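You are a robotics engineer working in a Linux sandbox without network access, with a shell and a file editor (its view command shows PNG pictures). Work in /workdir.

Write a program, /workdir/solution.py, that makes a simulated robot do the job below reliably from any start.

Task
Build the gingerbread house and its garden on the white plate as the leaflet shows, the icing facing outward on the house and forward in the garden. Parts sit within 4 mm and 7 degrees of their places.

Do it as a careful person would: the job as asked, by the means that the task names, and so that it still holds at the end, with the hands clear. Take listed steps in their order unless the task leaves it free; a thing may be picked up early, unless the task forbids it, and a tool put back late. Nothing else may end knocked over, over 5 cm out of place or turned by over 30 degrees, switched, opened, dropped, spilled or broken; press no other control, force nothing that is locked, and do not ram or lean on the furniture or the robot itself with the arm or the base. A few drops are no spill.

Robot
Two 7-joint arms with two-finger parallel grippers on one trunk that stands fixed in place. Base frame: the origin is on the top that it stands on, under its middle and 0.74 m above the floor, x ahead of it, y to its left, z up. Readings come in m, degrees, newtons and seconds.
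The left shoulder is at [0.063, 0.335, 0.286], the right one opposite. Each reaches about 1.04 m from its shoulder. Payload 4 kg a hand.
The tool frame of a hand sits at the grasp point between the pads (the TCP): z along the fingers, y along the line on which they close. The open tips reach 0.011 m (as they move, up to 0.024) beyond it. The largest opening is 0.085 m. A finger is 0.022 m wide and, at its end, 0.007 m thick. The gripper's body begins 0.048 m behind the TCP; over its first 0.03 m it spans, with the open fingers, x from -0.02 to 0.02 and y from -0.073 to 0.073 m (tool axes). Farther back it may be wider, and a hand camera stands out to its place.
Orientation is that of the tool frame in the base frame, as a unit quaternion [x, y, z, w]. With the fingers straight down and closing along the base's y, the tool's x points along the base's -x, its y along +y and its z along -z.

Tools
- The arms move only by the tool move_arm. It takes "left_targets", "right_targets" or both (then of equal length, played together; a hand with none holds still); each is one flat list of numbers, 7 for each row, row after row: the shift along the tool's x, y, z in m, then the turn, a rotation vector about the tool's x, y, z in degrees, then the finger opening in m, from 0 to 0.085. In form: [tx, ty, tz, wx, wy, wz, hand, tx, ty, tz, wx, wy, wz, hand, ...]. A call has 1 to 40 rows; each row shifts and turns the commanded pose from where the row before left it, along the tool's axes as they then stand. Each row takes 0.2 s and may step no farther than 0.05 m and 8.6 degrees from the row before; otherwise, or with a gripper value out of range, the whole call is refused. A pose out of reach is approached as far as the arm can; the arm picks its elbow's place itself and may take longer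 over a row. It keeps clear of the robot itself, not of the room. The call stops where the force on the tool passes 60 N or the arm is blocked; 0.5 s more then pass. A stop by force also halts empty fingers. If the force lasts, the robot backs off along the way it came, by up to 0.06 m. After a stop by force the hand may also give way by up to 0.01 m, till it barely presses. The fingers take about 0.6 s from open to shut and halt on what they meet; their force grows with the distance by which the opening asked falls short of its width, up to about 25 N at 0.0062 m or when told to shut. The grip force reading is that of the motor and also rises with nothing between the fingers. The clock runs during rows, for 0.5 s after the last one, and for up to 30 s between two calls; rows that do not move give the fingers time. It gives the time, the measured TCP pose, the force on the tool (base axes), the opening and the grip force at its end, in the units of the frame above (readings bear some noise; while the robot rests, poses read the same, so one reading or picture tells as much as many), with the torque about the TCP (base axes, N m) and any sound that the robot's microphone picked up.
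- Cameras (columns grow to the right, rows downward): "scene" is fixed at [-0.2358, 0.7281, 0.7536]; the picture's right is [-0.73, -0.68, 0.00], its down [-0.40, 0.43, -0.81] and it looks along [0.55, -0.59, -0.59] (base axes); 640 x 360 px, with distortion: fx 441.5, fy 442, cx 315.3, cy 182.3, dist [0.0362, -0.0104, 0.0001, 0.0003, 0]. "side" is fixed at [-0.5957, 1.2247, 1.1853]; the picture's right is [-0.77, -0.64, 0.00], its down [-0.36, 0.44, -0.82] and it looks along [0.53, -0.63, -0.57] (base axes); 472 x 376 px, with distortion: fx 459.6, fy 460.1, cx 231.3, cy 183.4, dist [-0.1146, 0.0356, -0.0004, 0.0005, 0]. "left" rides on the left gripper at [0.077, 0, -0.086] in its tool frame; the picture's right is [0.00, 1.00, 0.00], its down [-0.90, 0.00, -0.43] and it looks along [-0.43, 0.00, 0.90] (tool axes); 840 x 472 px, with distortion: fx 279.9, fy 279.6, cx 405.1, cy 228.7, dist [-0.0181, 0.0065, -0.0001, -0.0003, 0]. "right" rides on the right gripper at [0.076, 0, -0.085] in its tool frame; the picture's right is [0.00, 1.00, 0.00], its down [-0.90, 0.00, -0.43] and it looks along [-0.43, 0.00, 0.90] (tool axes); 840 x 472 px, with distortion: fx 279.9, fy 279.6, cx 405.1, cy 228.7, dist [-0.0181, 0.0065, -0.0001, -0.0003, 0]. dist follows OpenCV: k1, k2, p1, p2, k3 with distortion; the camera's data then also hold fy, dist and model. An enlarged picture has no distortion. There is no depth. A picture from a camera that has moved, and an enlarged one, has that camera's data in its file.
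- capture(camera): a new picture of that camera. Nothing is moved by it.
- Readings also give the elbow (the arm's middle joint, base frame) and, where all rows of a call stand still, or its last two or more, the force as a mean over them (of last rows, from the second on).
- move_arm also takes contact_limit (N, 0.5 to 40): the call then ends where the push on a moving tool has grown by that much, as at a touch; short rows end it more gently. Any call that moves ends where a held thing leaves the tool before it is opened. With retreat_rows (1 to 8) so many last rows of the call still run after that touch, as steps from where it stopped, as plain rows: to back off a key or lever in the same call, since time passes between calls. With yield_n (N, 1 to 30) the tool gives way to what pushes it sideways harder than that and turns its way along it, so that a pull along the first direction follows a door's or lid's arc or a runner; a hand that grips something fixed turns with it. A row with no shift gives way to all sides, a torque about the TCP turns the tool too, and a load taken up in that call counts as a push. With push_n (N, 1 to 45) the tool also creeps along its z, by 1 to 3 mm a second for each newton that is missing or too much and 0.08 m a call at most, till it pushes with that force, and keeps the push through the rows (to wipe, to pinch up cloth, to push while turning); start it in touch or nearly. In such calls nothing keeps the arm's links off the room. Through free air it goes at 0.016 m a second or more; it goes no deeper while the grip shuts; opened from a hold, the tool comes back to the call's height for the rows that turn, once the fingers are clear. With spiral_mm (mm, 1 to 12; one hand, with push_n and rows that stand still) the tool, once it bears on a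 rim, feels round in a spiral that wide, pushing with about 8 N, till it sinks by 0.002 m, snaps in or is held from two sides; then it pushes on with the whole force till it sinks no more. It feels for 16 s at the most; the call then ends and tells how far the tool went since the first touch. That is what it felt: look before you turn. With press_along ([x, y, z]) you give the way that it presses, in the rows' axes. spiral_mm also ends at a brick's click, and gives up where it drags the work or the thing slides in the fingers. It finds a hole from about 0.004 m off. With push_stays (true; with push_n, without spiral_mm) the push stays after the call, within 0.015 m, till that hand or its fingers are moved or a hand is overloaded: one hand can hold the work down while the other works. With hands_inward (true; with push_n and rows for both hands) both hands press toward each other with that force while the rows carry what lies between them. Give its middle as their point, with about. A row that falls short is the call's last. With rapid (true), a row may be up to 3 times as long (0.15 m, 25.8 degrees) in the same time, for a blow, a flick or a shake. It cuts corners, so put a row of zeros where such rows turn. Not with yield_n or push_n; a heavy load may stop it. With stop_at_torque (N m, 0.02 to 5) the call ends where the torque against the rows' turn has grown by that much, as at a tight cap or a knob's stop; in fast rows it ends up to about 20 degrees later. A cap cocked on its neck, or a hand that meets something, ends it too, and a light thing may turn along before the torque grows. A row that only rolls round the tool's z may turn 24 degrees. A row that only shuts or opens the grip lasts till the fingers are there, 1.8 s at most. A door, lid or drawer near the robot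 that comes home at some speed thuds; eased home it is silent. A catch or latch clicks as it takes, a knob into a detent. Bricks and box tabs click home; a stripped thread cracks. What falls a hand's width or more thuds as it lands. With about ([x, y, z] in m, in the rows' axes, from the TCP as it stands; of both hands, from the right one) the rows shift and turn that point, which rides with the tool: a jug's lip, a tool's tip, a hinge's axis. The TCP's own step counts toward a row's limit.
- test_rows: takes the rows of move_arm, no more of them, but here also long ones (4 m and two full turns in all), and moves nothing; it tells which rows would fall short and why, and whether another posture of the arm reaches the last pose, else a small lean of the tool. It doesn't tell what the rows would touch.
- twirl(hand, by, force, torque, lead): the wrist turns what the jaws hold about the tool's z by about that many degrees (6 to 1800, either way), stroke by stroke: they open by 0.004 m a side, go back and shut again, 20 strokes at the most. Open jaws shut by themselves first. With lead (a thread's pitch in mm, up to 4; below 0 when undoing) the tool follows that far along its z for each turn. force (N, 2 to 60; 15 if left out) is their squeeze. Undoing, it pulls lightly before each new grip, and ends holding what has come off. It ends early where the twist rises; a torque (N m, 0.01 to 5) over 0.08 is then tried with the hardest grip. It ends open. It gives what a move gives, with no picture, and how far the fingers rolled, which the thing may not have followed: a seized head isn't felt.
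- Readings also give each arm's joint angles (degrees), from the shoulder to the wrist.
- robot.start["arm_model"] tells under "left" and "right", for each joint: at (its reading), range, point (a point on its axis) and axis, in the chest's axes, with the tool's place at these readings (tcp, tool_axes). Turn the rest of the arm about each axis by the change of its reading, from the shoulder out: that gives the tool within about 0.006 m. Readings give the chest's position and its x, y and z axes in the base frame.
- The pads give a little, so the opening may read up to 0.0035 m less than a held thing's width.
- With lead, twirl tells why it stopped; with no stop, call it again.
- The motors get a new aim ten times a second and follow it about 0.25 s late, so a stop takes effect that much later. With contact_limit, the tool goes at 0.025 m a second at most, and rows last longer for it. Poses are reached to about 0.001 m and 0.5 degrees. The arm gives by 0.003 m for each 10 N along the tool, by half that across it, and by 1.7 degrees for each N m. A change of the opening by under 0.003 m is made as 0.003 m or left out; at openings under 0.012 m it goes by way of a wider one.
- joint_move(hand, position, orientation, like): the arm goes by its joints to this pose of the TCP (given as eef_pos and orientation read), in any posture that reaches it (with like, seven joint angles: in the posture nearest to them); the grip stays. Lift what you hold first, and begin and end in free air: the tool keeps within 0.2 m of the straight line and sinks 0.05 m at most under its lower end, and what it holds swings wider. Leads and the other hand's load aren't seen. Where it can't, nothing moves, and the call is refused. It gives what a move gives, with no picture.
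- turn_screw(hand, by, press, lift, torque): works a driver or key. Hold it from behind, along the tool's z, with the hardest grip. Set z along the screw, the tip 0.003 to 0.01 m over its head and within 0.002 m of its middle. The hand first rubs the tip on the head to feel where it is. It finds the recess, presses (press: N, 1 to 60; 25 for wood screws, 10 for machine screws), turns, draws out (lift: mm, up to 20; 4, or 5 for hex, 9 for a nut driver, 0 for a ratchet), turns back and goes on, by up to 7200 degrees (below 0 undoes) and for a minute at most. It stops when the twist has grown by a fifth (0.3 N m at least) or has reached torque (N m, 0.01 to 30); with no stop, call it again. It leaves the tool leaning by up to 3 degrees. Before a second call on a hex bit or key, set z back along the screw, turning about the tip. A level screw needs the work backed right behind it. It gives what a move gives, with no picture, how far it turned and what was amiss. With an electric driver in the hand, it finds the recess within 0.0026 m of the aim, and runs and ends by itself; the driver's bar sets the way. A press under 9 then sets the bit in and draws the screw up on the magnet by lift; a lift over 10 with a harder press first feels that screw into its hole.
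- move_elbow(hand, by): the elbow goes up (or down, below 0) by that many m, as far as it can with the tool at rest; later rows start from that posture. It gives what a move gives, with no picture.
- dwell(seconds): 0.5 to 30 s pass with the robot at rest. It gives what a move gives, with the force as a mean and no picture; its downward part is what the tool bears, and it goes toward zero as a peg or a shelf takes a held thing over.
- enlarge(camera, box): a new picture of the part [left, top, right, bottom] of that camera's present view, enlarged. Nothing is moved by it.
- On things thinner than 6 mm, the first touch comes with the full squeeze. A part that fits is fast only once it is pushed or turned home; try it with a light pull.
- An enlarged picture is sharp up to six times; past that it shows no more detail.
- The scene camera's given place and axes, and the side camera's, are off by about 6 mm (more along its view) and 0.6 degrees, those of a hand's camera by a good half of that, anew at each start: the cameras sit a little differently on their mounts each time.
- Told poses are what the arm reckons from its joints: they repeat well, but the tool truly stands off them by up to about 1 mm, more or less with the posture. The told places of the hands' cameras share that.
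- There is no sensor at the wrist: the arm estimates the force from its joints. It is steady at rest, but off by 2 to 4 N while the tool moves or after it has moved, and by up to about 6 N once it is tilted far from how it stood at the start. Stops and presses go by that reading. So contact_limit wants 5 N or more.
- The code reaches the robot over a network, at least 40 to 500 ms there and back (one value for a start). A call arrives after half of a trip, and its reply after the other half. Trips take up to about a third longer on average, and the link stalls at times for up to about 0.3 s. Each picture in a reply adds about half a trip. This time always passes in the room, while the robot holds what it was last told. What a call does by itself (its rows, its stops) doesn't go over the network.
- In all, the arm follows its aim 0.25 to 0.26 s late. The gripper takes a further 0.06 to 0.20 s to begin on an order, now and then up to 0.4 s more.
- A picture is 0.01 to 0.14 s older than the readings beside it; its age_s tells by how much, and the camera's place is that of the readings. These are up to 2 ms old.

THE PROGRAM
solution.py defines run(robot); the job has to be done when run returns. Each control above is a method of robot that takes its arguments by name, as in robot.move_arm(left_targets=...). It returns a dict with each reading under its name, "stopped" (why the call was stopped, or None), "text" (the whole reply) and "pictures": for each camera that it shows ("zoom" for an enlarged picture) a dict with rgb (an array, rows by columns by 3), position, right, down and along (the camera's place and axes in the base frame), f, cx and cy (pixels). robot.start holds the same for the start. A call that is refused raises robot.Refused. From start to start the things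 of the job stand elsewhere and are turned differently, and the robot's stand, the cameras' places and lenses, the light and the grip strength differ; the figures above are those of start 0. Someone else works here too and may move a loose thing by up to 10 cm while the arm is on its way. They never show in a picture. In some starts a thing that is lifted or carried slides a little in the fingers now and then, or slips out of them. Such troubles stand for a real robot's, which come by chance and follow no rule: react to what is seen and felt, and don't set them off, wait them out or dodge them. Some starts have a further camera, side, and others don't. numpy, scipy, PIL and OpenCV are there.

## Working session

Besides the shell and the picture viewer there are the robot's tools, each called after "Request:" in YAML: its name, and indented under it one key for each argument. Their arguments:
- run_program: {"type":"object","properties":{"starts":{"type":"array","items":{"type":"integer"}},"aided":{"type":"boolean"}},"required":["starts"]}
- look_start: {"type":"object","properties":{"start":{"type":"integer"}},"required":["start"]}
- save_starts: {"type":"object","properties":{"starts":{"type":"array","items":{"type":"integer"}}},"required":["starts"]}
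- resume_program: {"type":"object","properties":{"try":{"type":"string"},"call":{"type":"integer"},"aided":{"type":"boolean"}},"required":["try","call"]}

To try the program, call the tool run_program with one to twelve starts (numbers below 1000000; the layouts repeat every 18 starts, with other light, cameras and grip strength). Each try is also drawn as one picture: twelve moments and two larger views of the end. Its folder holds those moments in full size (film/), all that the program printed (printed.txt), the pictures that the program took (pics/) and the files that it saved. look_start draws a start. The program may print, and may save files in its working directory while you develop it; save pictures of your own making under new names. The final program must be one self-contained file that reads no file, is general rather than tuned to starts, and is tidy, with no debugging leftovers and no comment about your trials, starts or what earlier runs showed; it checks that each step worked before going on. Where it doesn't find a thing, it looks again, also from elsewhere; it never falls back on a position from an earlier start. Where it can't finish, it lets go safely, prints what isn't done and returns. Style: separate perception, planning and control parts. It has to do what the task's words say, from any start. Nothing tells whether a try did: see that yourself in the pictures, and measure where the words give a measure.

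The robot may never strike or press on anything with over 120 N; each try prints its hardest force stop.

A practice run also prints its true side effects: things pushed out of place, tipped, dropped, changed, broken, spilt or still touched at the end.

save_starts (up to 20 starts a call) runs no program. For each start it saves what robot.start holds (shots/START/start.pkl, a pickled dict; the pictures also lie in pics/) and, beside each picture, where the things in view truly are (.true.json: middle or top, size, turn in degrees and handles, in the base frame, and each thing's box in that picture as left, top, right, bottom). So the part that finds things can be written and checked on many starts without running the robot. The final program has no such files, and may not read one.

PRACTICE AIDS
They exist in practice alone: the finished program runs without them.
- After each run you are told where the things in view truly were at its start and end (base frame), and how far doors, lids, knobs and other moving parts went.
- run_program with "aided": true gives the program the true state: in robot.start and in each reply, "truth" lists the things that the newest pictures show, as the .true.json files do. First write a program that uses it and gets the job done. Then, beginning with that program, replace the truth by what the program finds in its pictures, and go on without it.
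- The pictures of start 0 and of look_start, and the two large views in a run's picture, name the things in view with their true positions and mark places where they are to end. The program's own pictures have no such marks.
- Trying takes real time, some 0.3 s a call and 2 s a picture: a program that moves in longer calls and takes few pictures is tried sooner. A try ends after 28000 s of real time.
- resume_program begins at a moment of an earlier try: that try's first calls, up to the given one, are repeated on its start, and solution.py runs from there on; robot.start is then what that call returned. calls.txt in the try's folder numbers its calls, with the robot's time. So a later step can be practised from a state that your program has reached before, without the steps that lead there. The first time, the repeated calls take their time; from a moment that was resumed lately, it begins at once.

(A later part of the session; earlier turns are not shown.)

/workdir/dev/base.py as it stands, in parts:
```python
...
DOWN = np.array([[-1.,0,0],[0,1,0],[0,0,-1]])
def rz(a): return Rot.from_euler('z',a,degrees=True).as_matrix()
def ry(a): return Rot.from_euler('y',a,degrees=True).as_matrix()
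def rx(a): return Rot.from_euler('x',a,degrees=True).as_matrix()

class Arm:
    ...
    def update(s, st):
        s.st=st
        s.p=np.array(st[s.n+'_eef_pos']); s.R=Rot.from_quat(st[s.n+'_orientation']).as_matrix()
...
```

View /workdir/v/a.png

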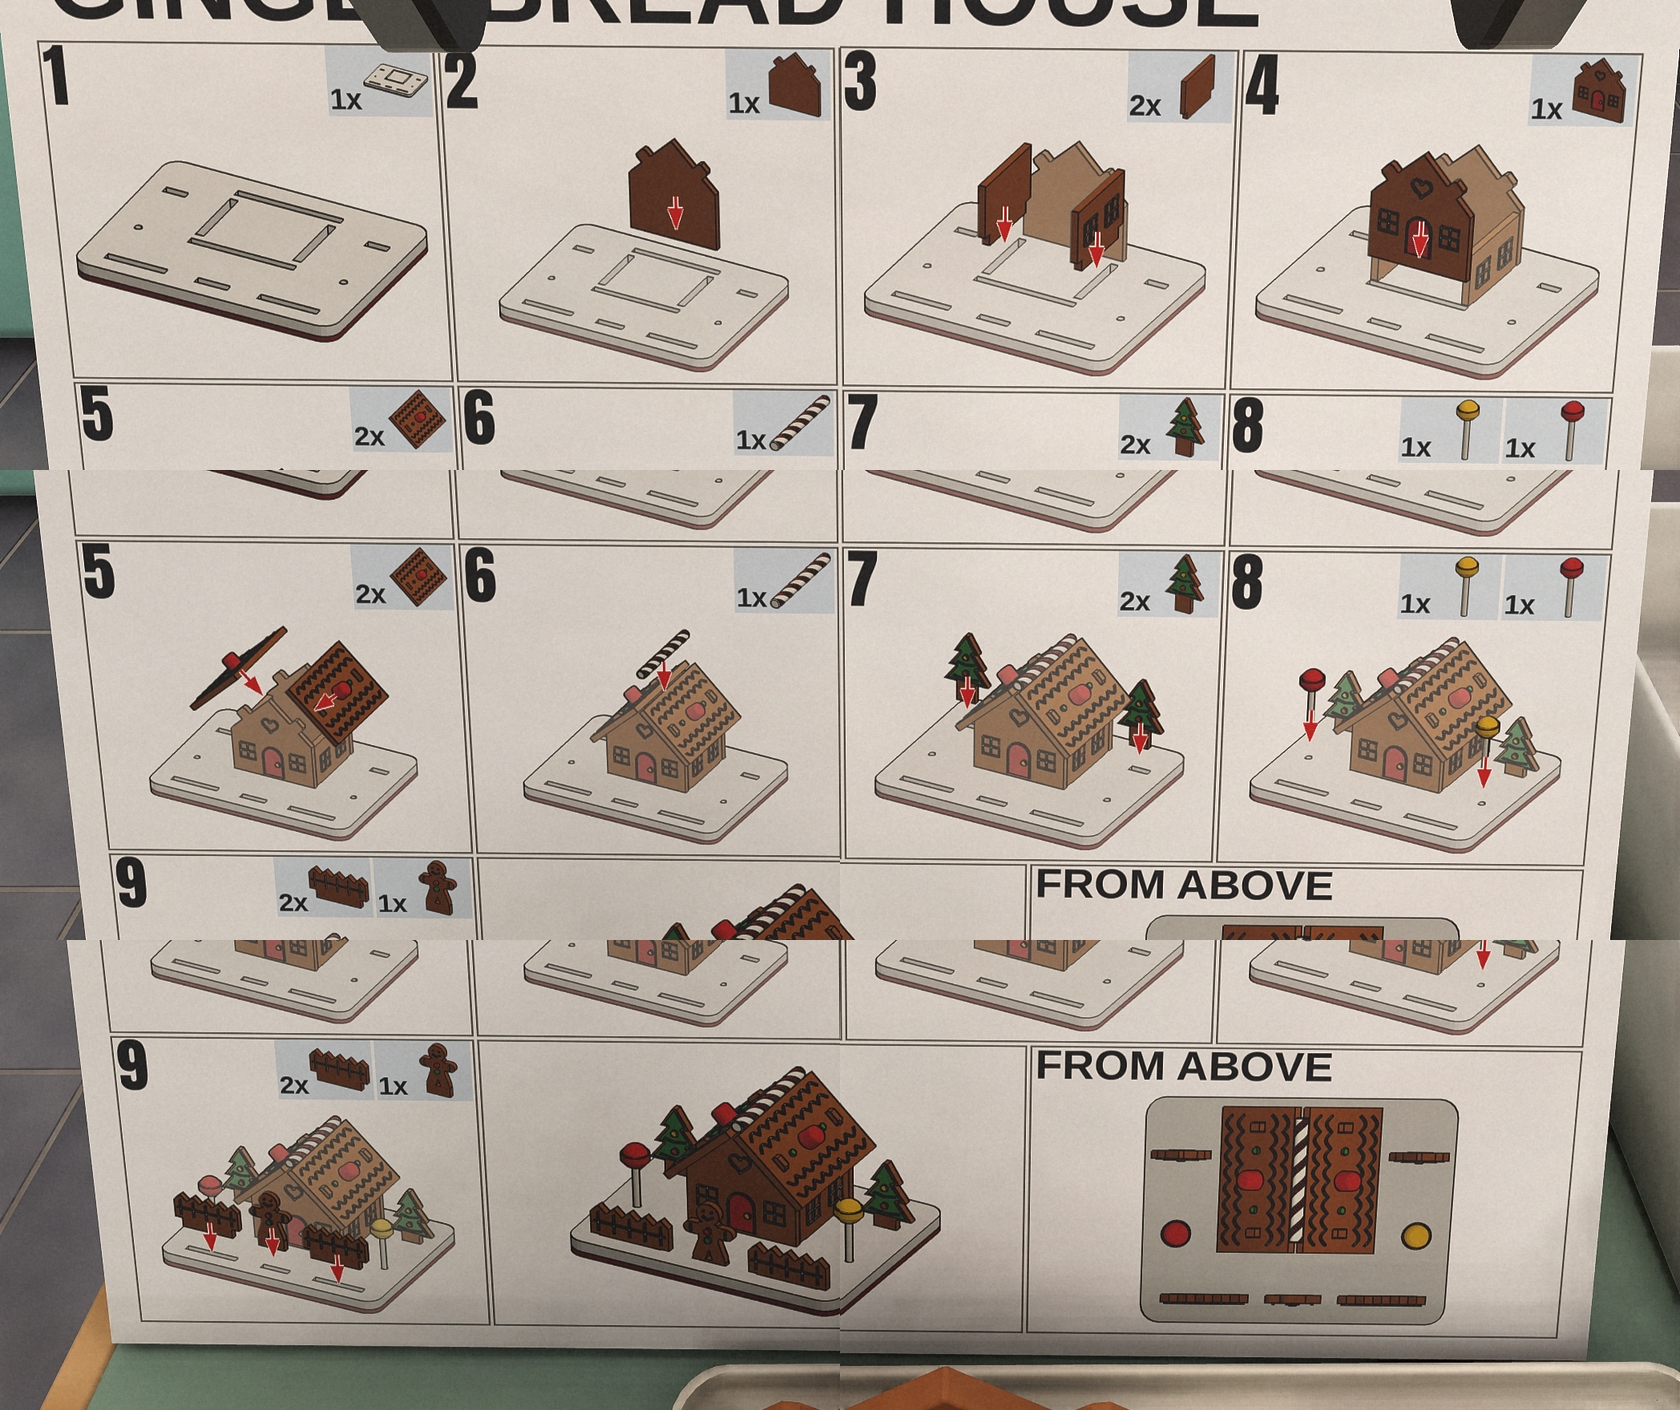

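```bash
cd /workdir; cat > dev/kin.py <<'EOF'
def rodrigues(axis, ang):
    K = np.array([[0,-axis[2],axis[1]],[axis[2],0,-axis[0]],[-axis[1],axis[0],0]])
    return np.eye(3) + np.sin(ang)[:,None,None]*K + (1-np.cos(ang))[:,None,None]*(K@K)

class Kin:
    def __init__(s, start, name):
        m=start['arm_model'][name]
        C=np.array(start['chest axes']).T; c=np.array(start['chest position'])
        s.q0=np.radians(m['at']); s.lim=np.radians(m['range'])
        s.ax=np.array(m['axis'])@C.T; s.ax/=np.linalg.norm(s.ax,axis=1)[:,None]
        s.pt=np.array(m['point'])@C.T+c
        s.p0=np.array(start[name+'_eef_pos']); s.R0=Rot.from_quat(start[name+'_orientation']).as_matrix()
        s.sign=1 if name=='left' else -1
    def fk(s,q):
        q=np.atleast_2d(q); n=len(q)
        R=np.tile(np.eye(3),(n,1,1)); t=np.zeros((n,3)); P=[];A=[]
        for j in range(7):
            P.append(R@s.pt[j]+t); A.append(R@s.ax[j])
            Rj=rodrigues(s.ax[j],q[:,j]-s.q0[j])
            t=t+np.einsum('nij,nj->ni',R,s.pt[j]-Rj@s.pt[j]); R=R@Rj
        return R@s.p0+t, R@s.R0, np.stack(P,1), np.stack(A,1)
    def ik(s,p,R,q3=0.):
        p=np.atleast_2d(p); R=R.reshape(-1,3,3); n=len(p)
        S=s.pt[1]; W=p-0.3095*R[:,:,2]-S
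        a,b=0.421,0.3143
        d=np.clip(np.linalg.norm(W,axis=1),0.15,a+b-0.004)
        q=np.zeros((n,7)); q[:,0]=-s.sign*np.arctan2(W[:,1],W[:,0]); q[:,2]=np.radians(q3)
        q[:,3]=np.pi-np.arccos((a*a+b*b-d*d)/(2*a*b))
        q[:,1]=np.arctan2(np.hypot(W[:,0],W[:,1]),W[:,2])-np.arccos((a*a+d*d-b*b)/(2*a*d))
        Wt=W+S
        for it in range(6):
            _,_,P,A=s.fk(q); J=np.cross(A[:,[0,1,3]],P[:,5:6]-P[:,[0,1,3]]).transpose(0,2,1)
            dq=np.linalg.solve(J.transpose(0,2,1)@J+1e-5*np.eye(3),(J.transpose(0,2,1)@(Wt-P[:,5])[...,None]))[...,0]
            q[:,[0,1,3]]+=np.clip(dq,-.4,.4)
        _,Rt,P,A=s.fk(q)
        f=A[:,4]*np.sign(np.einsum('ni,ni->n',A[:,4],P[:,5]-P[:,3]))[:,None]
        z=R[:,:,2]; ax6=np.cross(f,z); sn=np.linalg.norm(ax6,axis=1); ax6/=sn[:,None]+1e-9
        q[:,5]=np.arctan2(sn,np.einsum('ni,ni->n',f,z))
        q[:,4]=np.arctan2(np.einsum('ni,ni->n',np.cross(A[:,5],ax6),A[:,4]),np.einsum('ni,ni->n',A[:,5],ax6))
        _,Rt,P,A=s.fk(q)
        q[:,6]=np.arctan2(np.einsum('ni,ni->n',np.cross(Rt[:,:,0],R[:,:,0]),A[:,6]),np.einsum('ni,ni->n',Rt[:,:,0],R[:,:,0]))
        pt,Rt,P,A=s.fk(q)
        err=np.linalg.norm(pt-p,axis=1)+0.1*np.linalg.norm(Rt-R,axis=(1,2))
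        margin=np.degrees(np.minimum(q-s.lim[:,0],s.lim[:,1]-q).min(1))
        return q,np.where(err<0.004,margin,-99)

CAM_P=np.array([0.0765,0,-0.0855]); 
_a=np.radians(25.55)
CAM_R=np.array([[0,1,0],[-np.cos(_a),0,-np.sin(_a)],[-np.sin(_a),0,np.cos(_a)]]).T
def look_pose(target,dist,az,el,lean=0.,flip=False):
    """camera at target+dist*(az,el); hand on the far side unless flip"""
    u=np.array([np.cos(np.radians(el))*np.cos(np.radians(az)),np.cos(np.radians(el))*np.sin(np.radians(az)),np.sin(np.radians(el))])
    c=np.array(target)+dist*u
    right=np.array([np.sin(np.radians(az)),-np.cos(np.radians(az)),0])*(-1 if flip else 1)
    along=-u; down=np.cross(along,right)
    Rc=np.stack([right,down,along],1)@rx(-lean)
    R=Rc@CAM_R.T
    return c-R@CAM_P,R

class Arm2(Arm):
    def __init__(s,robot,name,st):
        super().__init__(robot,name,st); s.k=Kin(robot.start,name); s.n_=0
    def jm(s,p,R,q3=0):
        q,m=s.k.ik(np.array(p,float),R,q3)
        if m[0]<2: print('no ik',s.n,np.round(p,3),np.degrees(q).round(),m); return None
        try: st=s.r.joint_move(hand=s.n,position=[float(v) for v in p],orientation=[float(v) for v in Rot.from_matrix(R).as_quat()],like=[float(v) for v in np.degrees(q[0])])
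        except s.r.Refused as e: print('refused',e); return None
        s.update(st); s.cp=np.array(p,float); s.cR=R.copy()
        print(s.n,'jm t',st['time'],np.round(p,4),'->',s.p,'ang',round(np.degrees(Rot.from_matrix(s.R.T@R).magnitude()),2),st['stopped'],np.degrees(q[0]).round(),st[s.n+'_joint angles'])
        return st
    def shot(s,name,target=None,zoom=1.,cam=None):
        cam=cam or s.n
        if zoom==1: r=s.r.capture(camera=cam); pic=r['pictures'][cam]
        else:
            v=CAM_R.T@(s.R.T@(np.array(target)-s.p)-CAM_P); u=405.1+279.9*v[0]/v[2]; w=228.7+279.9*v[1]/v[2]
            hw,hh=420/zoom,236/zoom
            u=np.clip(u,hw,840-hw); w=np.clip(w,hh,472-hh)
            r=s.r.enlarge(camera=cam,box=[int(u-hw),int(w-hh),int(u+hw),int(w+hh)]); pic=r['pictures']['zoom']
        pickle.dump(dict(pic=pic,p=s.p,R=s.R,arm=s.n,q=s.st[s.n+'_joint angles'],truth=r.get('truth')),open(name+'.pkl','wb'))
        cv2.imwrite(name+'.png',pic['rgb'][...,::-1])
        return pic
EOF
cat > dev/e3.py <<'EOF'
def T(st,name): return [t for t in st['truth'] if t['name']==name]
def run(robot):
    L=Arm2(robot,'left',robot.start); R=Arm2(robot,'right',robot.start)
    pl=np.array(T(robot.start,'building plate')[0]['centre']); pl[2]=0.016
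    R.jm([0.40,-0.55,0.35],rz(90)@DOWN)
    k=0
    for A,other,park in ((L,R,([0.35,0.45,0.40],rz(-90)@DOWN)),(R,L,None)):
        for az,el,d in ((0,80,.30),(90,80,.30),(180,80,.30),(270,80,.30),(0,60,.24),(90,60,.24),(180,60,.24),(270,60,.24),(45,65,.22),(225,65,.22)):
            p,Rm=look_pose(pl,d,az,el,lean=5)
            if A.jm(p,Rm): A.shot(f'pl_{A.n}_{k}',pl,1.7); k+=1
        if park: A.jm(*park)
EOF
cat dev/base.py dev/kin.py dev/e3.py > solution.py
python3 -c "
exec(open('solution.py').read())
s=pickle.load(open('shots/2/start.pkl','rb'))
for n in ('left','right'):
    k=Kin(s,n)
    for az,el,d in ((0,80,.30),(90,80,.30),(180,80,.30),(270,80,.30),(0,60,.24),(90,60,.24),(180,60,.24),(270,60,.24)):
        p,R=look_pose([0.262,-0.007,0.016],d,az,el,lean=5)
        q,m=k.ik(p,R); print(n,az,el,p.round(3),R[:,2].round(2),np.degrees(q[0]).round(),m.round())
"
```

```text
left 0 80 [ 0.255 -0.007  0.213] [ 0.18  0.   -0.98] [ 68.  14.   0. 110.  12.  53. -75.] [35.]
left 90 80 [ 0.262 -0.014  0.213] [ 0.    0.18 -0.98] [  63.   24.    0.   94.    5.   71. -155.] [20.]
left 180 80 [ 0.269 -0.007  0.213] [-0.18  0.   -0.98] [ 52.  22.   0.  98.  -9.  67. 133.] [42.]
left 270 80 [0.262 0.    0.213] [-0.   -0.18 -0.98] [ 53.  11.   0. 114.  -9.  47.  42.] [31.]
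left 0 60 [ 0.293 -0.007  0.152] [-0.16  0.   -0.99] [ 50.  28.   0. 102.  -9.  57. -45.] [43.]
left 90 60 [0.262 0.024 0.152] [-0.   -0.16 -0.99] [  52.   16.    0.  122.  -10.   35. -133.] [23.]
left 180 60 [ 0.231 -0.007  0.152] [ 0.16 -0.   -0.99] [ 70.  19.   0. 117.  13.  42. 100.] [28.]
left 270 60 [ 0.262 -0.038  0.152] [ 0.    0.16 -0.99] [64. 31.  0. 97.  5. 61. 23.] [48.]
right 0 80 [ 0.255 -0.007  0.213] [ 0.18  0.   -0.98] [ 67.  13.   0. 112.  12.  52. -74.] [33.]
right 90 80 [ 0.262 -0.014  0.213] [ 0.    0.18 -0.98] [ 52.  10.   0. 116.  -9.  46.  44.] [29.]
right 180 80 [ 0.269 -0.007  0.213] [-0.18  0.   -0.98] [ 50.  21.   0. 100.  -9.  66. 134.] [41.]
right 270 80 [0.262 0.    0.213] [-0.   -0.18 -0.98] [  62.   23.    0.   97.    5.   70. -155.] [20.]
right 0 60 [ 0.293 -0.007  0.152] [-0.16  0.   -0.99] [ 49.  27.   0. 104.  -9.  56. -44.] [41.]
right 90 60 [0.262 0.024 0.152] [-0.   -0.16 -0.99] [63. 29.  0. 99.  5. 60. 24.] [46.]
right 180 60 [ 0.231 -0.007  0.152] [ 0.16 -0.   -0.99] [ 69.  18.   0. 119.  14.  41. 100.] [26.]
right 270 60 [ 0.262 -0.038  0.152] [ 0.    0.16 -0.99] [  50.   15.    0.  124.  -11.   35. -132.] [21.]
```

Request:
run_program:
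  starts: [2]
  aided: true

```text
start 2: the program ran to its end; ended at 174 s after 42 calls; force stops 0; side effects: none; picture: runs/005_start2/film.png
truly, at the start (base frame, m): building plate middle [0.262, -0.007, 0.008], turned -86.0 degrees; door gable middle [0.368, 0.384, 0.063], turned -90.0 degrees; window gable middle [0.443, 0.384, 0.063], turned -90.0 degrees; side wall biscuit middle [0.299, 0.384, 0.037], turned -90.0 degrees; side wall biscuit middle [0.234, 0.384, 0.037], turned -90.0 degrees; biscuit tree middle [0.407, -0.244, 0.043], turned -98.0 degrees; biscuit tree middle [0.395, -0.329, 0.043], turned -98.0 degrees; gingerbread man middle [0.382, -0.413, 0.04], turned -98.0 degrees; biscuit fence middle [0.23, -0.223, 0.026], turned -98.0 degrees; biscuit fence middle [0.314, -0.236, 0.026], turned -98.0 degrees; roof biscuit middle [0.411, 0.249, 0.016], turned -90.0 degrees; roof biscuit middle [0.267, 0.249, 0.016], turned -90.0 degrees; candy stick middle [0.249, -0.403, 0.021], turned -98.0 degrees; red lollipop middle [0.258, -0.36, 0.014], turned 82.0 degrees; yellow lollipop middle [0.225, -0.324, 0.042], turned -98.0 degrees; yellow t-shirt middle [0.589, 0.03, 0.04], its own corners (two of the hem, then the upper outer ends) [[0.508, 0.035, 0.007], [0.584, 0.053, 0.006], [0.605, -0.068, 0.006], [0.528, 0.103, 0.008]], the middle of its top edge [0.681, -0.023, 0.007], 17% lying open
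truly, at the end (base frame, m): building plate middle [0.262, -0.007, 0.008], turned -86.0 degrees; door gable middle [0.368, 0.384, 0.063], turned -90.0 degrees; window gable middle [0.443, 0.384, 0.063], turned -90.0 degrees; side wall biscuit middle [0.299, 0.384, 0.037], turned -90.0 degrees; side wall biscuit middle [0.234, 0.384, 0.037], turned -90.0 degrees; biscuit tree middle [0.407, -0.244, 0.043], turned -98.0 degrees; biscuit tree middle [0.395, -0.329, 0.043], turned -98.0 degrees; gingerbread man middle [0.382, -0.413, 0.04], turned -98.0 degrees; biscuit fence middle [0.23, -0.223, 0.026], turned -98.0 degrees; biscuit fence middle [0.314, -0.236, 0.026], turned -98.0 degrees; roof biscuit middle [0.411, 0.249, 0.016], turned -90.0 degrees; roof biscuit middle [0.267, 0.249, 0.016], turned -90.0 degrees; candy stick middle [0.249, -0.403, 0.021], turned -98.0 degrees; red lollipop middle [0.258, -0.36, 0.014], turned 82.0 degrees; yellow lollipop middle [0.225, -0.324, 0.042], turned -98.0 degrees; blue biscuit tray middle [0.302, -0.315, 0.01], turned -98.0 degrees
5.5, -132.2]
left jm t 66.2 [ 0.2315 -0.007   0.1521] -> [ 0.2318 -0.0068  0.1521] ang 0.42 None [ 70.  19.   0. 117.  13.  42. 100.] [70.1, 19.1, 0.2, 116.8, 13.1, 41.3, 100.3]
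left jm t 71.2 [ 0.262  -0.0375  0.1521] -> [ 0.2619 -0.0372  0.1517] ang 0.23 None [64. 31.  0. 97.  5. 61. 23.] [64.1, 30.7, 0.0, 96.6, 4.8, 61.4, 23.2]
left jm t 78.1 [2.691e-01 1.000e-04 1.361e-01] -> [0.269  0.0003 0.1361] ang 0.28 None [ 54.  24.   0. 113.  -6.  43. -94.] [54.4, 23.6, 0.7, 112.6, -6.8, 43.4, -94.1]
left jm t 87.2 [ 0.2549 -0.0141  0.1361] -> [ 0.2547 -0.0141  0.1362] ang 0.25 None [ 64.  25.   0. 110.   6.  47.  67.] [61.5, 25.3, -2.6, 109.6, 7.0, 46.7, 66.2]
left jm t 95.0 [0.35 0.45 0.4 ] -> [0.35   0.4498 0.4002] ang 0.23 None [-23.  -0.   0.  90.  -0.  91. -67.] [-10.4, -0.5, 12.2, 89.9, 0.1, 90.5, -67.3]
right jm t 100.2 [ 0.2545 -0.007   0.2134] -> [ 0.2541 -0.007   0.2135] ang 0.42 None [ 67.  13.   0. 112.  12.  52. -74.] [65.2, 12.7, -2.2, 111.9, 13.5, 51.9, -75.6]
right jm t 107.2 [ 0.262  -0.0145  0.2134] -> [ 0.2618 -0.0143  0.2133] ang 0.41 None [ 52.  10.   0. 116.  -9.  46.  44.] [51.4, 10.0, -0.3, 115.5, -9.2, 46.7, 43.9]
right jm t 112.8 [ 0.2695 -0.007   0.2134] -> [ 0.2692 -0.0068  0.2132] ang 0.25 None [ 50.  21.   0. 100.  -9.  66. 134.] [47.9, 20.9, -3.5, 100.0, -7.4, 66.0, 132.1]
right jm t 128.3 [0.262  0.0005 0.2134] -> [2.622e-01 1.000e-04 2.131e-01] ang 0.34 None [  62.   23.    0.   97.    5.   70. -155.] [63.4, 22.8, 1.7, 96.9, 4.6, 69.6, -153.5]
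right jm t 134.9 [ 0.2925 -0.007   0.1521] -> [ 0.2922 -0.0073  0.1518] ang 0.18 None [ 49.  27.   0. 104.  -9.  56. -44.] [48.3, 26.9, -0.4, 103.5, -8.2, 56.2, -43.8]
right jm t 139.4 [0.262  0.0235 0.1521] -> [0.2618 0.0234 0.1518] ang 0.31 None [63. 29.  0. 99.  5. 60. 24.] [61.3, 29.3, -2.7, 99.2, 6.0, 60.0, 22.7]
right jm t 144.4 [ 0.2315 -0.007   0.1521] -> [ 0.2313 -0.0069  0.1516] ang 0.2 None [ 69.  18.   0. 119.  14.  41. 100.] [67.7, 18.1, -1.9, 118.6, 14.2, 41.0, 100.0]
right jm t 157.1 [ 0.262  -0.0375  0.1521] -> [ 0.2621 -0.0374  0.1525] ang 0.38 None [  50.   15.    0.  124.  -11.   35. -132.] [51.2, 14.6, 1.8, 124.0, -12.0, 34.7, -129.8]
right jm t 164.3 [2.691e-01 1.000e-04 1.361e-01] -> [ 0.2693 -0.0003  0.136 ] ang 0.28 None [ 57.  26.   0. 107.  -1.  50. -11.] [56.8, 26.6, 0.2, 107.3, -1.2, 50.7, -10.9]
right jm t 174.1 [ 0.2549 -0.0141  0.1361] -> [ 0.2549 -0.014   0.1359] ang 0.37 None [ 59.  20.   0. 119.   2.  37. 164.] [54.9, 20.1, -5.2, 119.0, 4.9, 37.0, 161.2]
```

```bash
cd /workdir; ls -la --time-style=full-iso runs/005_start2 | head -8; ls -la --time-style=full-iso solution.py; cat > dev/mont.py <<'EOF'
import sys, cv2, numpy as np
def mont(files,out,cols=2,w=840):
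    a=[]
    for f in files:
        im=cv2.imread(f) if isinstance(f,str) else f
        im=cv2.resize(im,(w,int(round(im.shape[0]*w/im.shape[1]))),interpolation=cv2.INTER_AREA)
        if isinstance(f,str): cv2.putText(im,f.split('/')[-1][:-4],(4,16),0,0.5,(0,255,255),1)
        a.append(im)
    h=max(x.shape[0] for x in a); a=[np.pad(x,((0,h-x.shape[0]),(0,0),(0,0))) for x in a]
    while len(a)%cols: a.append(np.zeros_like(a[0]))
    cv2.imwrite(out,np.vstack([np.hstack(a[i:i+cols]) for i in range(0,len(a),cols)]))
if __name__=='__main__':
    mont(sys.argv[3:],'/workdir/v/a.png',int(sys.argv[1]),int(sys.argv[2]))
EOF
python3 dev/mont.py 2 840 runs/005_start2/pl_left_{0,4,5,8}.png
```

```text
total 36820
drwxr-xr-x 4 agent agent    4096 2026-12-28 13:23:43.803324088 +0000 .
drwxr-xr-x 6 agent agent    4096 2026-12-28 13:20:35.515316146 +0000 ..
-rw-r--r-- 1 agent agent     832 1970-01-01 00:00:00.000000000 +0000 calls.txt
drwxr-xr-x 2 agent agent    4096 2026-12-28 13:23:43.779324087 +0000 film
-rw-r--r-- 1 agent agent 1712591 1970-01-01 00:00:00.000000000 +0000 film.png
drwxr-xr-x 2 agent agent    4096 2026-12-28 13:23:34.464452887 +0000 pics
-rw-r--r-- 1 agent agent 1199867 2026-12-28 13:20:53.759316916 +0000 pl_left_0.pkl
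-rw-r--r-- 1 agent agent 6904 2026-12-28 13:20:05.987522823 +0000 solution.py
```

View /workdir/v/a.png

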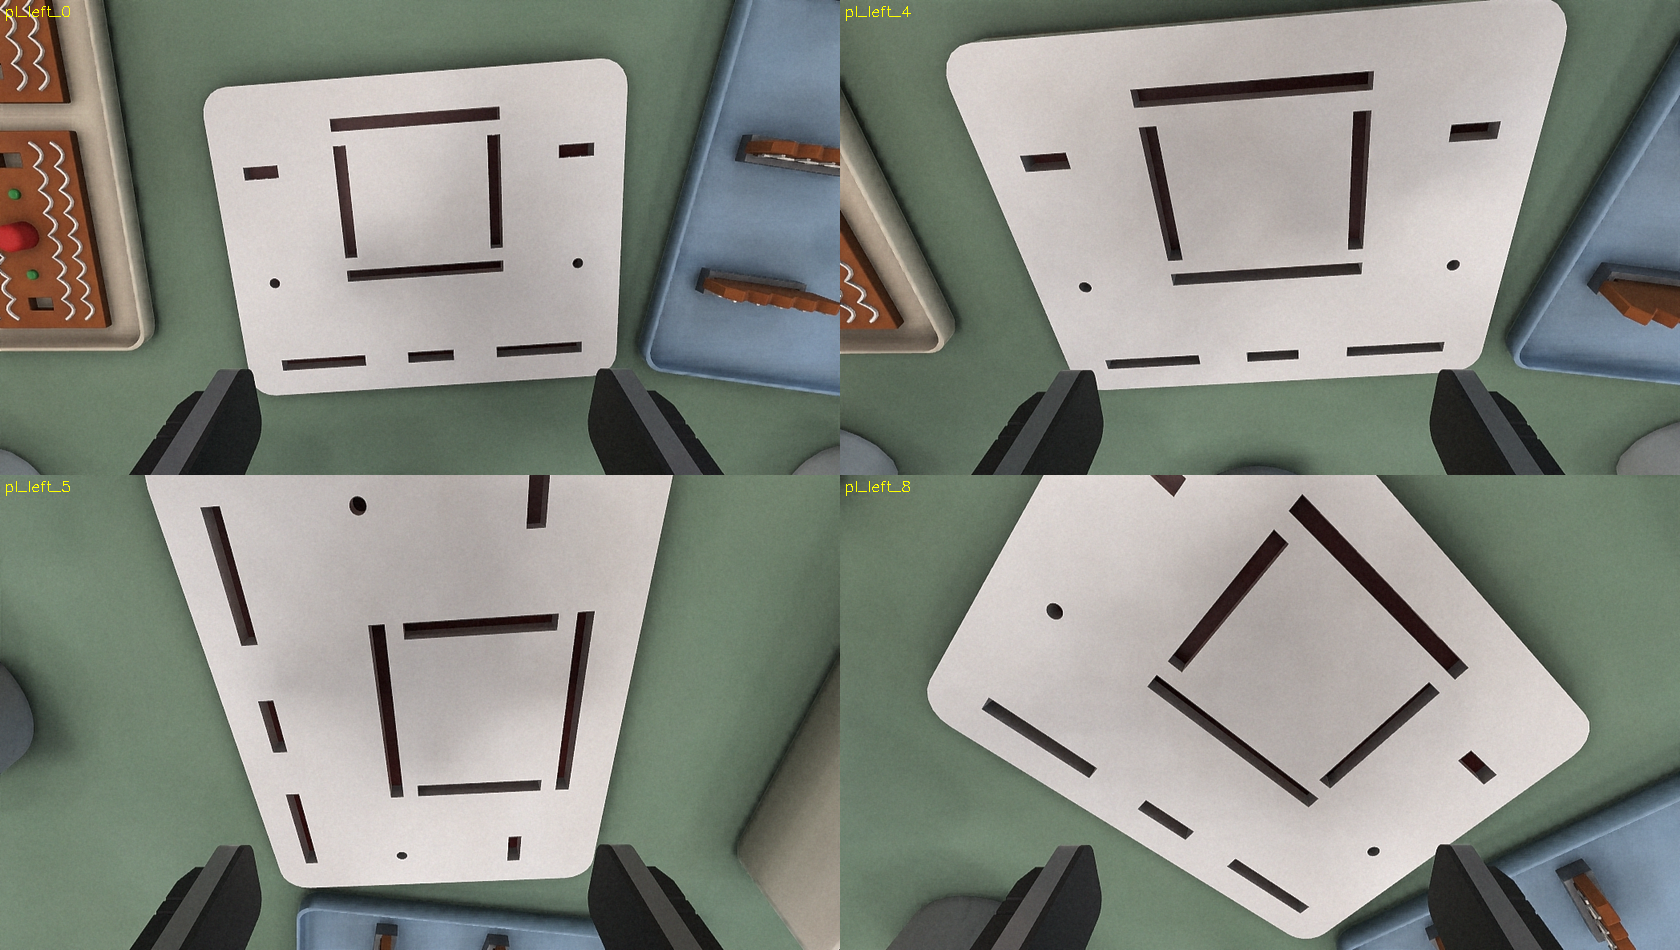

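```bash
cd /workdir; cat > dev/meas.py <<'EOF'
import pickle, numpy as np, cv2
from scipy.spatial.transform import Rotation as Rot
def rz(a): return Rot.from_euler('z',a,degrees=True).as_matrix()
def load(f): return pickle.load(open(f,'rb'))
def camRT(pic,d=None):
    R=np.stack([pic['right'],pic['down'],pic['along']],1); u,_,v=np.linalg.svd(R); R=u@v
    t=np.array(pic['position'])
    if d is not None: t=t+R@d[:3]; R=R@Rot.from_rotvec(d[3:6]).as_matrix()
    return R,t
def proj(pic,P,d=None):
    R,t=camRT(pic,d); v=(P-t)@R; x=v[...,0]/v[...,2]; y=v[...,1]/v[...,2]
    if 'dist' in pic:
        k1,k2,p1,p2,k3=pic['dist']; r2=x*x+y*y; f=1+k1*r2+k2*r2*r2
        x,y=x*f+2*p1*x*y+p2*(r2+2*x*x),y*f+p1*(r2+2*y*y)+2*p2*x*y
    return np.stack([pic['f']*x+pic['cx'],pic.get('fy',pic['f'])*y+pic['cy']],-1)
def rect(pic,o,ex,ey,xr,yr,res,d=None):
    xs=np.arange(xr[0],xr[1],res); ys=np.arange(yr[1],yr[0],-res)
    P=np.array(o)+xs[None,:,None]*np.array(ex)+ys[:,None,None]*np.array(ey)
    uv=proj(pic,P,d).astype(np.float32)
    return cv2.remap(pic['rgb'],uv[...,0],uv[...,1],cv2.INTER_CUBIC),xs,ys
def grid(im,xs,ys,step=0.01):
    im=np.ascontiguousarray(im[...,::-1]); ov=im.copy(); res=xs[1]-xs[0]
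    for x in np.arange(np.ceil(xs[0]/step),xs[-1]/step)*step:
        c=int(round((x-xs[0])/res)); cv2.line(ov,(c,0),(c,im.shape[0]),(255,255,0),1)
    for y in np.arange(np.ceil(ys[-1]/step),ys[0]/step)*step:
        c=int(round((ys[0]-y)/res)); cv2.line(ov,(0,c),(im.shape[1],c),(255,255,0),1)
    im=cv2.addWeighted(im,0.7,ov,0.3,0)
    for x in np.arange(np.ceil(xs[0]/step),xs[-1]/step)*step:
        c=int(round((x-xs[0])/res)); cv2.putText(im,'%d'%round(x*1000),(c-8,12),0,0.4,(0,255,255),1)
    for y in np.arange(np.ceil(ys[-1]/step),ys[0]/step)*step:
        c=int(round((ys[0]-y)/res)); cv2.putText(im,'%d'%round(y*1000),(0,c+4),0,0.4,(0,255,255),1)
    return im
EOF
cd dev; python3 -c "
from meas import *
for k in (0,2,10,12):
    s=load('../runs/005_start2/pl_%s_%d.pkl'%('left' if k<10 else 'right',k))
    Rm=rz(-86)
    im,xs,ys=rect(s['pic'],[0.262,-0.007,0.016],Rm[:,0],Rm[:,1],(-.135,.135),(-.11,.11),0.0001)
    g=im.mean(2); bg=cv2.morphologyEx(cv2.GaussianBlur(g,(0,0),4),cv2.MORPH_CLOSE,np.ones((151,151)))
    m=(g<0.62*bg).astype(np.uint8)
    n,lab,st,c=cv2.connectedComponentsWithStats(m)
    print(k, {a:b for a,b in s['pic'].items() if a in('f','cx','cy')})
    for i in range(1,n):
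        if 1500<st[i,4]<120000:
            yy,xx=np.nonzero(lab==i); P=np.stack([xs[xx],ys[yy]],1)*1000
            w=np.sqrt(12*np.linalg.eigvalsh(np.cov(P.T))); print('  ',P.mean(0).round(2),w.round(2), round(2*np.sqrt(len(P)*.01/np.pi),2))
"
```

```text
0 {'f': 470.2, 'cx': 419.7, 'cy': 279.2}
   [55.64 99.05] [ 1.1 89.7] 9.49
   [-15.11  99.06] [ 0.66 44.02] 5.37
   [-53.49  99.13] [ 0.66 29.01] 4.39
   [ 1.48 72.52] [  7.32 101.41] 30.74
   [-45.5   25.73] [ 7.71 69.51] 26.11
   [48.17 25.45] [ 7.77 69.56] 26.21
   [-95.17  48.1 ] [ 7.55 21.1 ] 14.24
   [98.11 47.64] [ 7.62 21.27] 14.37
   [  1.23 -21.22] [  7.38 101.43] 30.86
   [-97.41 -22.39] [5.71 5.79] 6.63
   [100.05 -23.06] [5.73 5.82] 6.67
   [-72.4  -80.96] [ 7.64 57.52] 23.62
   [  1.   -81.24] [ 7.64 31.21] 17.41
   [ 74.74 -81.56] [ 7.66 57.54] 23.69
   [-128.13  -84.38] [ 4.97 10.45] 7.77
2 {'f': 470.2, 'cx': 421.4, 'cy': 279.2}
   [126.62  86.35] [10.07 13.  ] 10.19
   [-1.17 77.54] [  7.33 101.2 ] 30.73
   [-48.    30.77] [ 7.74 69.45] 26.17
   [45.53 30.59] [ 7.74 69.44] 26.16
   [-97.91  53.1 ] [ 7.62 21.12] 14.33
   [95.33 52.65] [ 7.59 21.2 ] 14.3
   [-128.51  -45.72] [ 2.42 92.42] 12.64
   [ -1.37 -16.09] [  7.35 101.5 ] 30.81
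   [-100.    -17.41] [5.71 5.82] 6.66
   [ 97.21 -17.83] [5.67 5.77] 6.6
   [-74.92 -75.86] [ 7.63 57.44] 23.62
   [ -1.54 -76.  ] [ 7.62 31.13] 17.37
   [ 71.89 -76.12] [ 7.63 57.37] 23.6
10 {'f': 470.2, 'cx': 419.7, 'cy': 278.4}
   [-52.64  96.1 ] [ 0.94 30.31] 5.49
   [40.16 95.41] [  1.84 122.89] 14.42
   [-85.46  96.41] [ 0.78 31.23] 5.18
   [-0.89 69.16] [  7.2  100.35] 30.31
   [-47.78  23.24] [ 7.48 68.72] 25.58
   [44.91 22.28] [ 7.57 68.67] 25.73
   [-96.85  45.77] [ 7.49 20.84] 14.1
   [94.45 43.71] [ 7.53 20.99] 14.17
   [ -1.87 -23.56] [  7.22 100.28] 30.36
   [-99.59 -23.98] [5.56 5.65] 6.47
   [ 95.74 -26.16] [5.57 5.64] 6.47
   [-75.25 -82.04] [ 7.46 56.58] 23.18
   [ -2.65 -82.87] [ 7.5  30.77] 17.12
   [ 70.1  -83.68] [ 7.49 56.75] 23.28
   [-129.85  -87.25] [2.32 7.89] 4.62
   [  -8.93 -107.4 ] [  5.21 233.96] 38.48
12 {'f': 470.2, 'cx': 419.7, 'cy': 280.1}
   [130.44  88.6 ] [3.04 8.19] 4.84
   [ 1.26 77.98] [  7.18 100.07] 30.25
   [-45.56  32.15] [ 7.5  68.38] 25.57
   [47.01 31.2 ] [ 7.53 68.59] 25.65
   [-94.62  54.67] [ 7.51 20.8 ] 14.11
   [96.48 52.55] [ 7.5  20.78] 14.1
   [  0.27 -14.59] [  7.2  100.16] 30.33
   [-97.45 -15.03] [5.61 5.64] 6.49
   [ 97.81 -17.13] [5.6  5.62] 6.48
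   [-73.23 -73.17] [ 7.49 56.78] 23.27
   [ -0.39 -73.94] [ 7.51 30.76] 17.15
   [ 72.32 -74.67] [ 7.52 56.75] 23.31
```

```bash
cd /workdir/dev; cat > ba.py <<'EOF'
from meas import *
import glob,sys
from scipy.optimize import least_squares
np.set_printoptions(suppress=True,precision=2,linewidth=150)
C0=np.array([[0,74.5],[0,-18.5],[-46.5,28],[46.5,28],[-96,50],[96,50],[-98,-20],[98,-20],[-73,-78],[0,-78],[73,-78]])/1000
AREA=np.array([730,730,525,525,158,158,33,33,430,235,430.])
S=[load(f) for f in sorted(glob.glob('../runs/005_start2/pl_*.pkl'),key=lambda f:int(f.split('_')[-1][:-4]))]
def detect(s,pose,d,C):
    Rm=rz(pose[3]); o=np.array(pose[:3])
    im,xs,ys=rect(s['pic'],o,Rm[:,0],Rm[:,1],(-.135,.135),(-.11,.11),0.00015,d)
    g=im.mean(2); bg=cv2.morphologyEx(cv2.GaussianBlur(g,(0,0),3),cv2.MORPH_CLOSE,np.ones((101,101)))
    m=(g<0.62*bg).astype(np.uint8)
    n,lab,st,c=cv2.connectedComponentsWithStats(m); out=[]
    for i in range(1,n):
        if st[i,4]<500: continue
        yy,xx=np.nonzero(lab==i); P=np.stack([xs[xx],ys[yy]],1); cc=P.mean(0); a=len(P)*.0225
        j=np.argmin(np.linalg.norm(C-cc,axis=1))
        if np.linalg.norm(C[j]-cc)<0.009 and abs(a/AREA[j]-1)<0.1:
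            out.append((j,proj(s['pic'],o+Rm@np.r_[cc,0],d),np.sqrt(12*np.linalg.eigvalsh(np.cov(P.T)))*1000))
    return out
def unpack(x):
    m=x[16:]
    C=np.array([[0,m[0]],[0,m[1]],[-m[2],m[3]],[m[2],m[3]],[-m[4],m[5]],[m[4],m[5]],[-m[6],m[7]],[m[6],m[7]],[-m[8],m[9]],[0,m[10]],[m[8],m[9]]])
    return x[:4],{'left':x[4:10],'right':x[10:16]},C
x=np.r_[0.262,-0.007,0.016,-86,np.zeros(12),np.array([74.5,-18.5,46.5,28,96,50,98,-20,73,-78,-78])/1000]
for it in range(2):
    pose,D,C=unpack(x)
    obs=[detect(s,pose,D[s['arm']],C) for s in S]
    def res(x,per=False):
        pose,D,C=unpack(x); r=[]
        for s,o in zip(S,obs):
            P=pose[:3]+np.c_[C[[a[0] for a in o]],np.zeros(len(o))]@rz(pose[3]).T
            e=(proj(s['pic'],P,D[s['arm']])-np.array([a[1] for a in o]))*np.linalg.norm(P-s['pic']['position'],axis=1)[:,None]/s['pic']['f']*1000
            r.append(e)
        if per: return r
        return np.r_[np.concatenate(r).ravel(),(C[0,1]-0.0745)*1e4]
    x=least_squares(res,x,x_scale=np.r_[1,1,1,100,np.ones(23)]).x
pose,D,C=unpack(x)
print(pose*[1000,1000,1000,1]); print(C*1000)
for k in D: print(k,D[k][:3]*1000,np.degrees(D[k][3:]))
for s,r in zip(S,res(x,True)): print(s['arm'],len(r),r.mean(0),r.std(0))
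for j in range(11): print(j,np.median([a[2] for o in obs for a in o if a[0]==j],0))
pickle.dump((pose,D,C),open('cal2.pkl','wb'))
EOF
python3 ba.py
```

```text
[261.83  -6.71  16.15 -86.18]
[[  0.    74.5 ]
 [  0.   -18.6 ]
 [-46.56  27.94]
 [ 46.56  27.94]
 [-96.13  49.96]
 [ 96.13  49.96]
 [-98.14 -20.11]
 [ 98.14 -20.11]
 [-73.1  -78.22]
 [  0.   -78.2 ]
 [ 73.1  -78.22]]
left [-1.01 -2.24  0.92] [ 0.03 -0.09  0.03]
right [ 0.08 -4.83 -2.72] [-0.1   0.15 -0.44]
left 11 [-0.31  0.17] [0.06 0.11]
left 11 [-0.23 -0.32] [0.08 0.04]
left 11 [ 0.26 -0.33] [0.09 0.05]
left 11 [0.43 0.54] [0.06 0.14]
left 11 [-0.3   0.53] [0.1  0.15]
left 10 [-0.8  -0.31] [0.07 0.09]
left 11 [ 0.34 -0.42] [0.1  0.07]
left 10 [0.44 0.37] [0.05 0.07]
left 10 [-0.64 -0.14] [0.06 0.11]
left 10 [ 0.8  -0.09] [0.06 0.03]
right 11 [ 0.37 -0.41] [0.07 0.02]
right 11 [0.34 0.33] [0.06 0.07]
right 11 [-0.28  0.51] [0.06 0.04]
right 11 [-0.43 -0.44] [0.1  0.11]
right 11 [ 0.48 -0.45] [0.1  0.06]
right 11 [0.37 0.4 ] [0.05 0.09]
right 11 [-0.38  0.64] [0.07 0.05]
right 11 [-0.44 -0.36] [0.08 0.1 ]
right 10 [ 0.51 -0.12] [0.03 0.05]
right 10 [-0.54 -0.13] [0.05 0.04]
0 [  7.26 100.77]
1 [  7.28 100.74]
2 [ 7.58 69.03]
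3 [ 7.57 69.05]
4 [ 7.55 20.95]
5 [ 7.58 21.  ]
6 [5.65 5.74]
7 [5.67 5.73]
8 [ 7.57 57.01]
9 [ 7.57 31.  ]
10 [ 7.56 57.09]
```

```bash
cd /workdir/dev; cat >> ba.py <<'EOF'
print('per arm')
for arm in ('left','right'):
    idx=[i for i,s in enumerate(S) if s['arm']==arm]
    def r2(x,per=False):
        r=[]
        for i in idx:
            s,o=S[i],obs[i]
            P=x[:3]+np.c_[C[[a[0] for a in o]]*0.9987,np.zeros(len(o))]@rz(x[3]).T
            pic=dict(s['pic']); pic['f']=pic['f']*(1+x[10])
            r.append((proj(pic,P,x[4:10])-np.array([a[1] for a in o]))*np.linalg.norm(P-s['pic']['position'],axis=1)[:,None]/s['pic']['f']*1000)
        return r if per else np.concatenate(r).ravel()
    y=least_squares(r2,np.r_[pose,D[arm],0],x_scale=np.r_[1,1,1,100,np.ones(7)]).x
    print(arm,y[:3]*1000,y[3],y[4:7]*1000,np.degrees(y[7:10]),y[10]*100)
    for r in r2(y,True): print('  ',r.mean(0),r.std(0))
EOF
python3 ba.py | sed -n '/per arm/,$p'
cd /workdir; cat > dev/e4.py <<'EOF'
def T(st,name): return [t for t in st['truth'] if t['name']==name]
def run(robot):
    L=Arm2(robot,'left',robot.start); R=Arm2(robot,'right',robot.start)
    def view(A,name,t,d,az,el,z,lean=5,flip=False):
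        p,Rm=look_pose(t,d,az,el,lean=lean,flip=flip)
        if A.jm(p,Rm): A.shot(name,t,z)
    view(L,'roof_top',[0.411,0.249,0.011],0.26,0,88,2.6)
    view(L,'roof_side',[0.411,0.249,0.011],0.26,-90,40,2.6)
    view(L,'gable_w',[0.443,0.384,0.06],0.28,180,50,2.6,lean=0)
    view(L,'gable_wb',[0.443,0.384,0.06],0.28,-20,60,2.6,lean=0)
    view(L,'gable_e',[0.368,0.384,0.06],0.28,-90,45,2.6,lean=0)
    view(L,'wall_b',[0.299,0.384,0.04],0.26,-40,60,2.6,lean=0)
    view(R,'gard_a',[0.395,-0.329,0.04],0.30,-8,45,2,lean=0)
    view(R,'gard_top',[0.27,-0.33,0.02],0.30,-8,80,2,lean=0)
    view(R,'gard_e',[0.27,-0.33,0.02],0.30,-98,50,2,lean=0)
    R.jm([0.40,-0.55,0.35],rz(90)@DOWN)
    R.jm([0.30,-0.05,0.25],ry(0)@rz(-90)@DOWN)
    L.jm([0.35,0.45,0.40],rz(-90)@DOWN)
EOF
cat dev/base.py dev/kin.py dev/e4.py > solution.py
```

```text
per arm
left [262.25  -7.07  16.1 ] -86.09106323832074 [-1.12 -2.32  1.16] [ 0.02 -0.05 -0.06] 0.08343028929126822
   [ 0.05 -0.27] [0.04 0.08]
   [0.19 0.05] [0.07 0.04]
   [-0.14  0.11] [0.08 0.04]
   [-0.02  0.16] [0.05 0.11]
   [0.1  0.14] [0.03 0.08]
   [-0.34  0.02] [0.03 0.13]
   [-0.04 -0.03] [0.05 0.05]
   [-0.    0.03] [0.07 0.06]
   [-0.03 -0.17] [0.06 0.09]
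   [ 0.23 -0.05] [0.04 0.04]
right [261.4   -6.34  15.94] -86.15773876570533 [ 0.12 -5.1  -2.33] [-0.13  0.14 -0.44] 0.02522586222507216
   [-0.01  0.03] [0.04 0.07]
   [-0.09 -0.03] [0.04 0.07]
   [0.11 0.09] [0.05 0.03]
   [ 0.01 -0.05] [0.07 0.08]
   [ 0.09 -0.09] [0.02 0.06]
   [-0.09  0.04] [0.03 0.06]
   [0.01 0.23] [0.05 0.02]
   [-0.   -0.03] [0.04 0.03]
   [-0.08 -0.08] [0.03 0.06]
   [ 0.06 -0.15] [0.03 0.04]
```

Request:
run_program:
  starts: [2]
  aided: true

```text
start 2: the program ran to its end; ended at 70 s after 21 calls; force stops 0; side effects: none; picture: runs/006_start2/film.png
truly, at the start (base frame, m): building plate middle [0.262, -0.007, 0.008], turned -86.0 degrees; door gable middle [0.368, 0.384, 0.063], turned -90.0 degrees; window gable middle [0.443, 0.384, 0.063], turned -90.0 degrees; side wall biscuit middle [0.299, 0.384, 0.037], turned -90.0 degrees; side wall biscuit middle [0.234, 0.384, 0.037], turned -90.0 degrees; biscuit tree middle [0.407, -0.244, 0.043], turned -98.0 degrees; biscuit tree middle [0.395, -0.329, 0.043], turned -98.0 degrees; gingerbread man middle [0.382, -0.413, 0.04], turned -98.0 degrees; biscuit fence middle [0.23, -0.223, 0.026], turned -98.0 degrees; biscuit fence middle [0.314, -0.236, 0.026], turned -98.0 degrees; roof biscuit middle [0.411, 0.249, 0.016], turned -90.0 degrees; roof biscuit middle [0.267, 0.249, 0.016], turned -90.0 degrees; candy stick middle [0.249, -0.403, 0.021], turned -98.0 degrees; red lollipop middle [0.258, -0.36, 0.014], turned 82.0 degrees; yellow lollipop middle [0.225, -0.324, 0.042], turned -98.0 degrees; yellow t-shirt middle [0.589, 0.03, 0.04], its own corners (two of the hem, then the upper outer ends) [[0.508, 0.035, 0.007], [0.584, 0.053, 0.006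], [0.605, -0.068, 0.006], [0.528, 0.103, 0.008]], the middle of its top edge [0.681, -0.023, 0.007], 17% lying open
truly, at the end (base frame, m): building plate middle [0.262, -0.007, 0.008], turned -86.0 degrees; door gable middle [0.368, 0.384, 0.063], turned -90.0 degrees; window gable middle [0.443, 0.384, 0.063], turned -90.0 degrees; side wall biscuit middle [0.299, 0.384, 0.037], turned -90.0 degrees; side wall biscuit middle [0.234, 0.384, 0.037], turned -90.0 degrees; biscuit tree middle [0.407, -0.244, 0.043], turned -98.0 degrees; biscuit tree middle [0.395, -0.329, 0.043], turned -98.0 degrees; gingerbread man middle [0.382, -0.413, 0.04], turned -98.0 degrees; biscuit fence middle [0.23, -0.223, 0.026], turned -98.0 degrees; biscuit fence middle [0.314, -0.236, 0.026], turned -98.0 degrees; roof biscuit middle [0.411, 0.249, 0.016], turned -90.0 degrees; roof biscuit middle [0.267, 0.249, 0.016], turned -90.0 degrees; candy stick middle [0.249, -0.403, 0.021], turned -98.0 degrees; red lollipop middle [0.258, -0.36, 0.014], turned 82.0 degrees; yellow lollipop middle [0.225, -0.324, 0.042], turned -98.0 degrees; blue biscuit tray middle [0.302, -0.315, 0.01], turned -98.0 degrees
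left jm t 9.3 [0.3747 0.249  0.1654] -> [0.3744 0.2488 0.1657] ang 0.19 None [ 20.   5.   0. 137.  17.  22. -35.] [26.0, 4.6, 6.1, 137.0, 16.0, 21.6, -33.9]
left jm t 13.9 [0.411  0.1585 0.1413] -> [0.4106 0.1584 0.1409] ang 0.34 None [43. 36.  0. 97. 23. 69. 35.] [42.0, 36.1, -0.9, 97.1, 23.3, 69.4, 34.8]
left jm t 24.9 [0.3584 0.384  0.2108] -> [0.358 0.384 0.211] ang 0.27 None [ -14.   -3.    0.  131.   -6.   38. -162.] [-6.0, -2.8, 7.6, 131.2, -4.8, 37.6, -162.7]
left jm t 35.3 [0.4967 0.3645 0.2232] -> [0.497  0.3644 0.2227] ang 0.07 None [-3. 25.  0. 91.  2. 68. 23.] [-4.0, 24.8, -0.8, 90.9, 2.3, 68.3, 22.5]
left jm t 38.0 [0.368  0.2866 0.2028] -> [0.3676 0.286  0.2025] ang 0.08 None [ 25.  14.   0. 116.  20.  61.  53.] [25.4, 13.5, 0.1, 116.1, 20.3, 60.5, 53.1]
left jm t 40.4 [0.3351 0.3537 0.1859] -> [0.3353 0.3538 0.1861] ang 0.26 None [ -2.   8.   0. 124.   4.  52.  39.] [-1.6, 7.9, 0.6, 123.5, 3.5, 51.8, 40.0]
right jm t 48.0 [ 0.5054 -0.3445  0.197 ] -> [ 0.5051 -0.3451  0.197 ] ang 0.2 None [-3. 38.  0. 76. -2. 85. -5.] [-2.3, 38.3, 1.6, 75.5, -2.3, 85.7, -3.8]
right jm t 52.0 [ 0.2713 -0.3302  0.2126] -> [ 0.2711 -0.3298  0.2122] ang 0.22 None [  5. -18.   0. 142.   5.  41. -16.] [2.3, -18.2, -1.6, 142.0, 4.2, 41.1, -14.9]
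right jm t 55.2 [ 0.2564 -0.4265  0.1861] -> [ 0.2565 -0.4268  0.1859] ang 0.23 None [-43.   4.   0. 130. -14.  55. -46.] [-34.7, 4.0, 9.4, 130.5, -15.2, 55.3, -44.2]
right jm t 58.3 [ 0.4  -0.55  0.35] -> [ 0.4004 -0.5504  0.35  ] ang 0.0 None [-33.  13.   0.  84.  -0.  83. -57.] [-32.8, 12.8, 0.3, 83.9, 0.0, 83.3, -56.8]
right jm t 64.0 [ 0.3  -0.05  0.25] -> [ 0.2998 -0.0502  0.2495] ang 0.36 None [ 49.  12.   0. 104.  -0.  64.  41.] [45.4, 12.1, -4.4, 104.1, 0.8, 64.1, 39.9]
left jm t 70.2 [0.35 0.45 0.4 ] -> [0.3498 0.4493 0.3999] ang 0.16 None [-23.  -0.   0.  90.  -0.  91. -67.] [-13.0, -0.4, 9.7, 89.9, 0.0, 90.5, -67.1]
```

```bash
cd /workdir; python3 dev/mont.py 2 840 runs/006_start2/{roof_top,roof_side,gable_w,gable_wb,gable_e,wall_b}.png; cp v/a.png v/b.png; python3 dev/mont.py 2 840 runs/006_start2/gard_{a,top,e}.png
```

```text
(no output)
```

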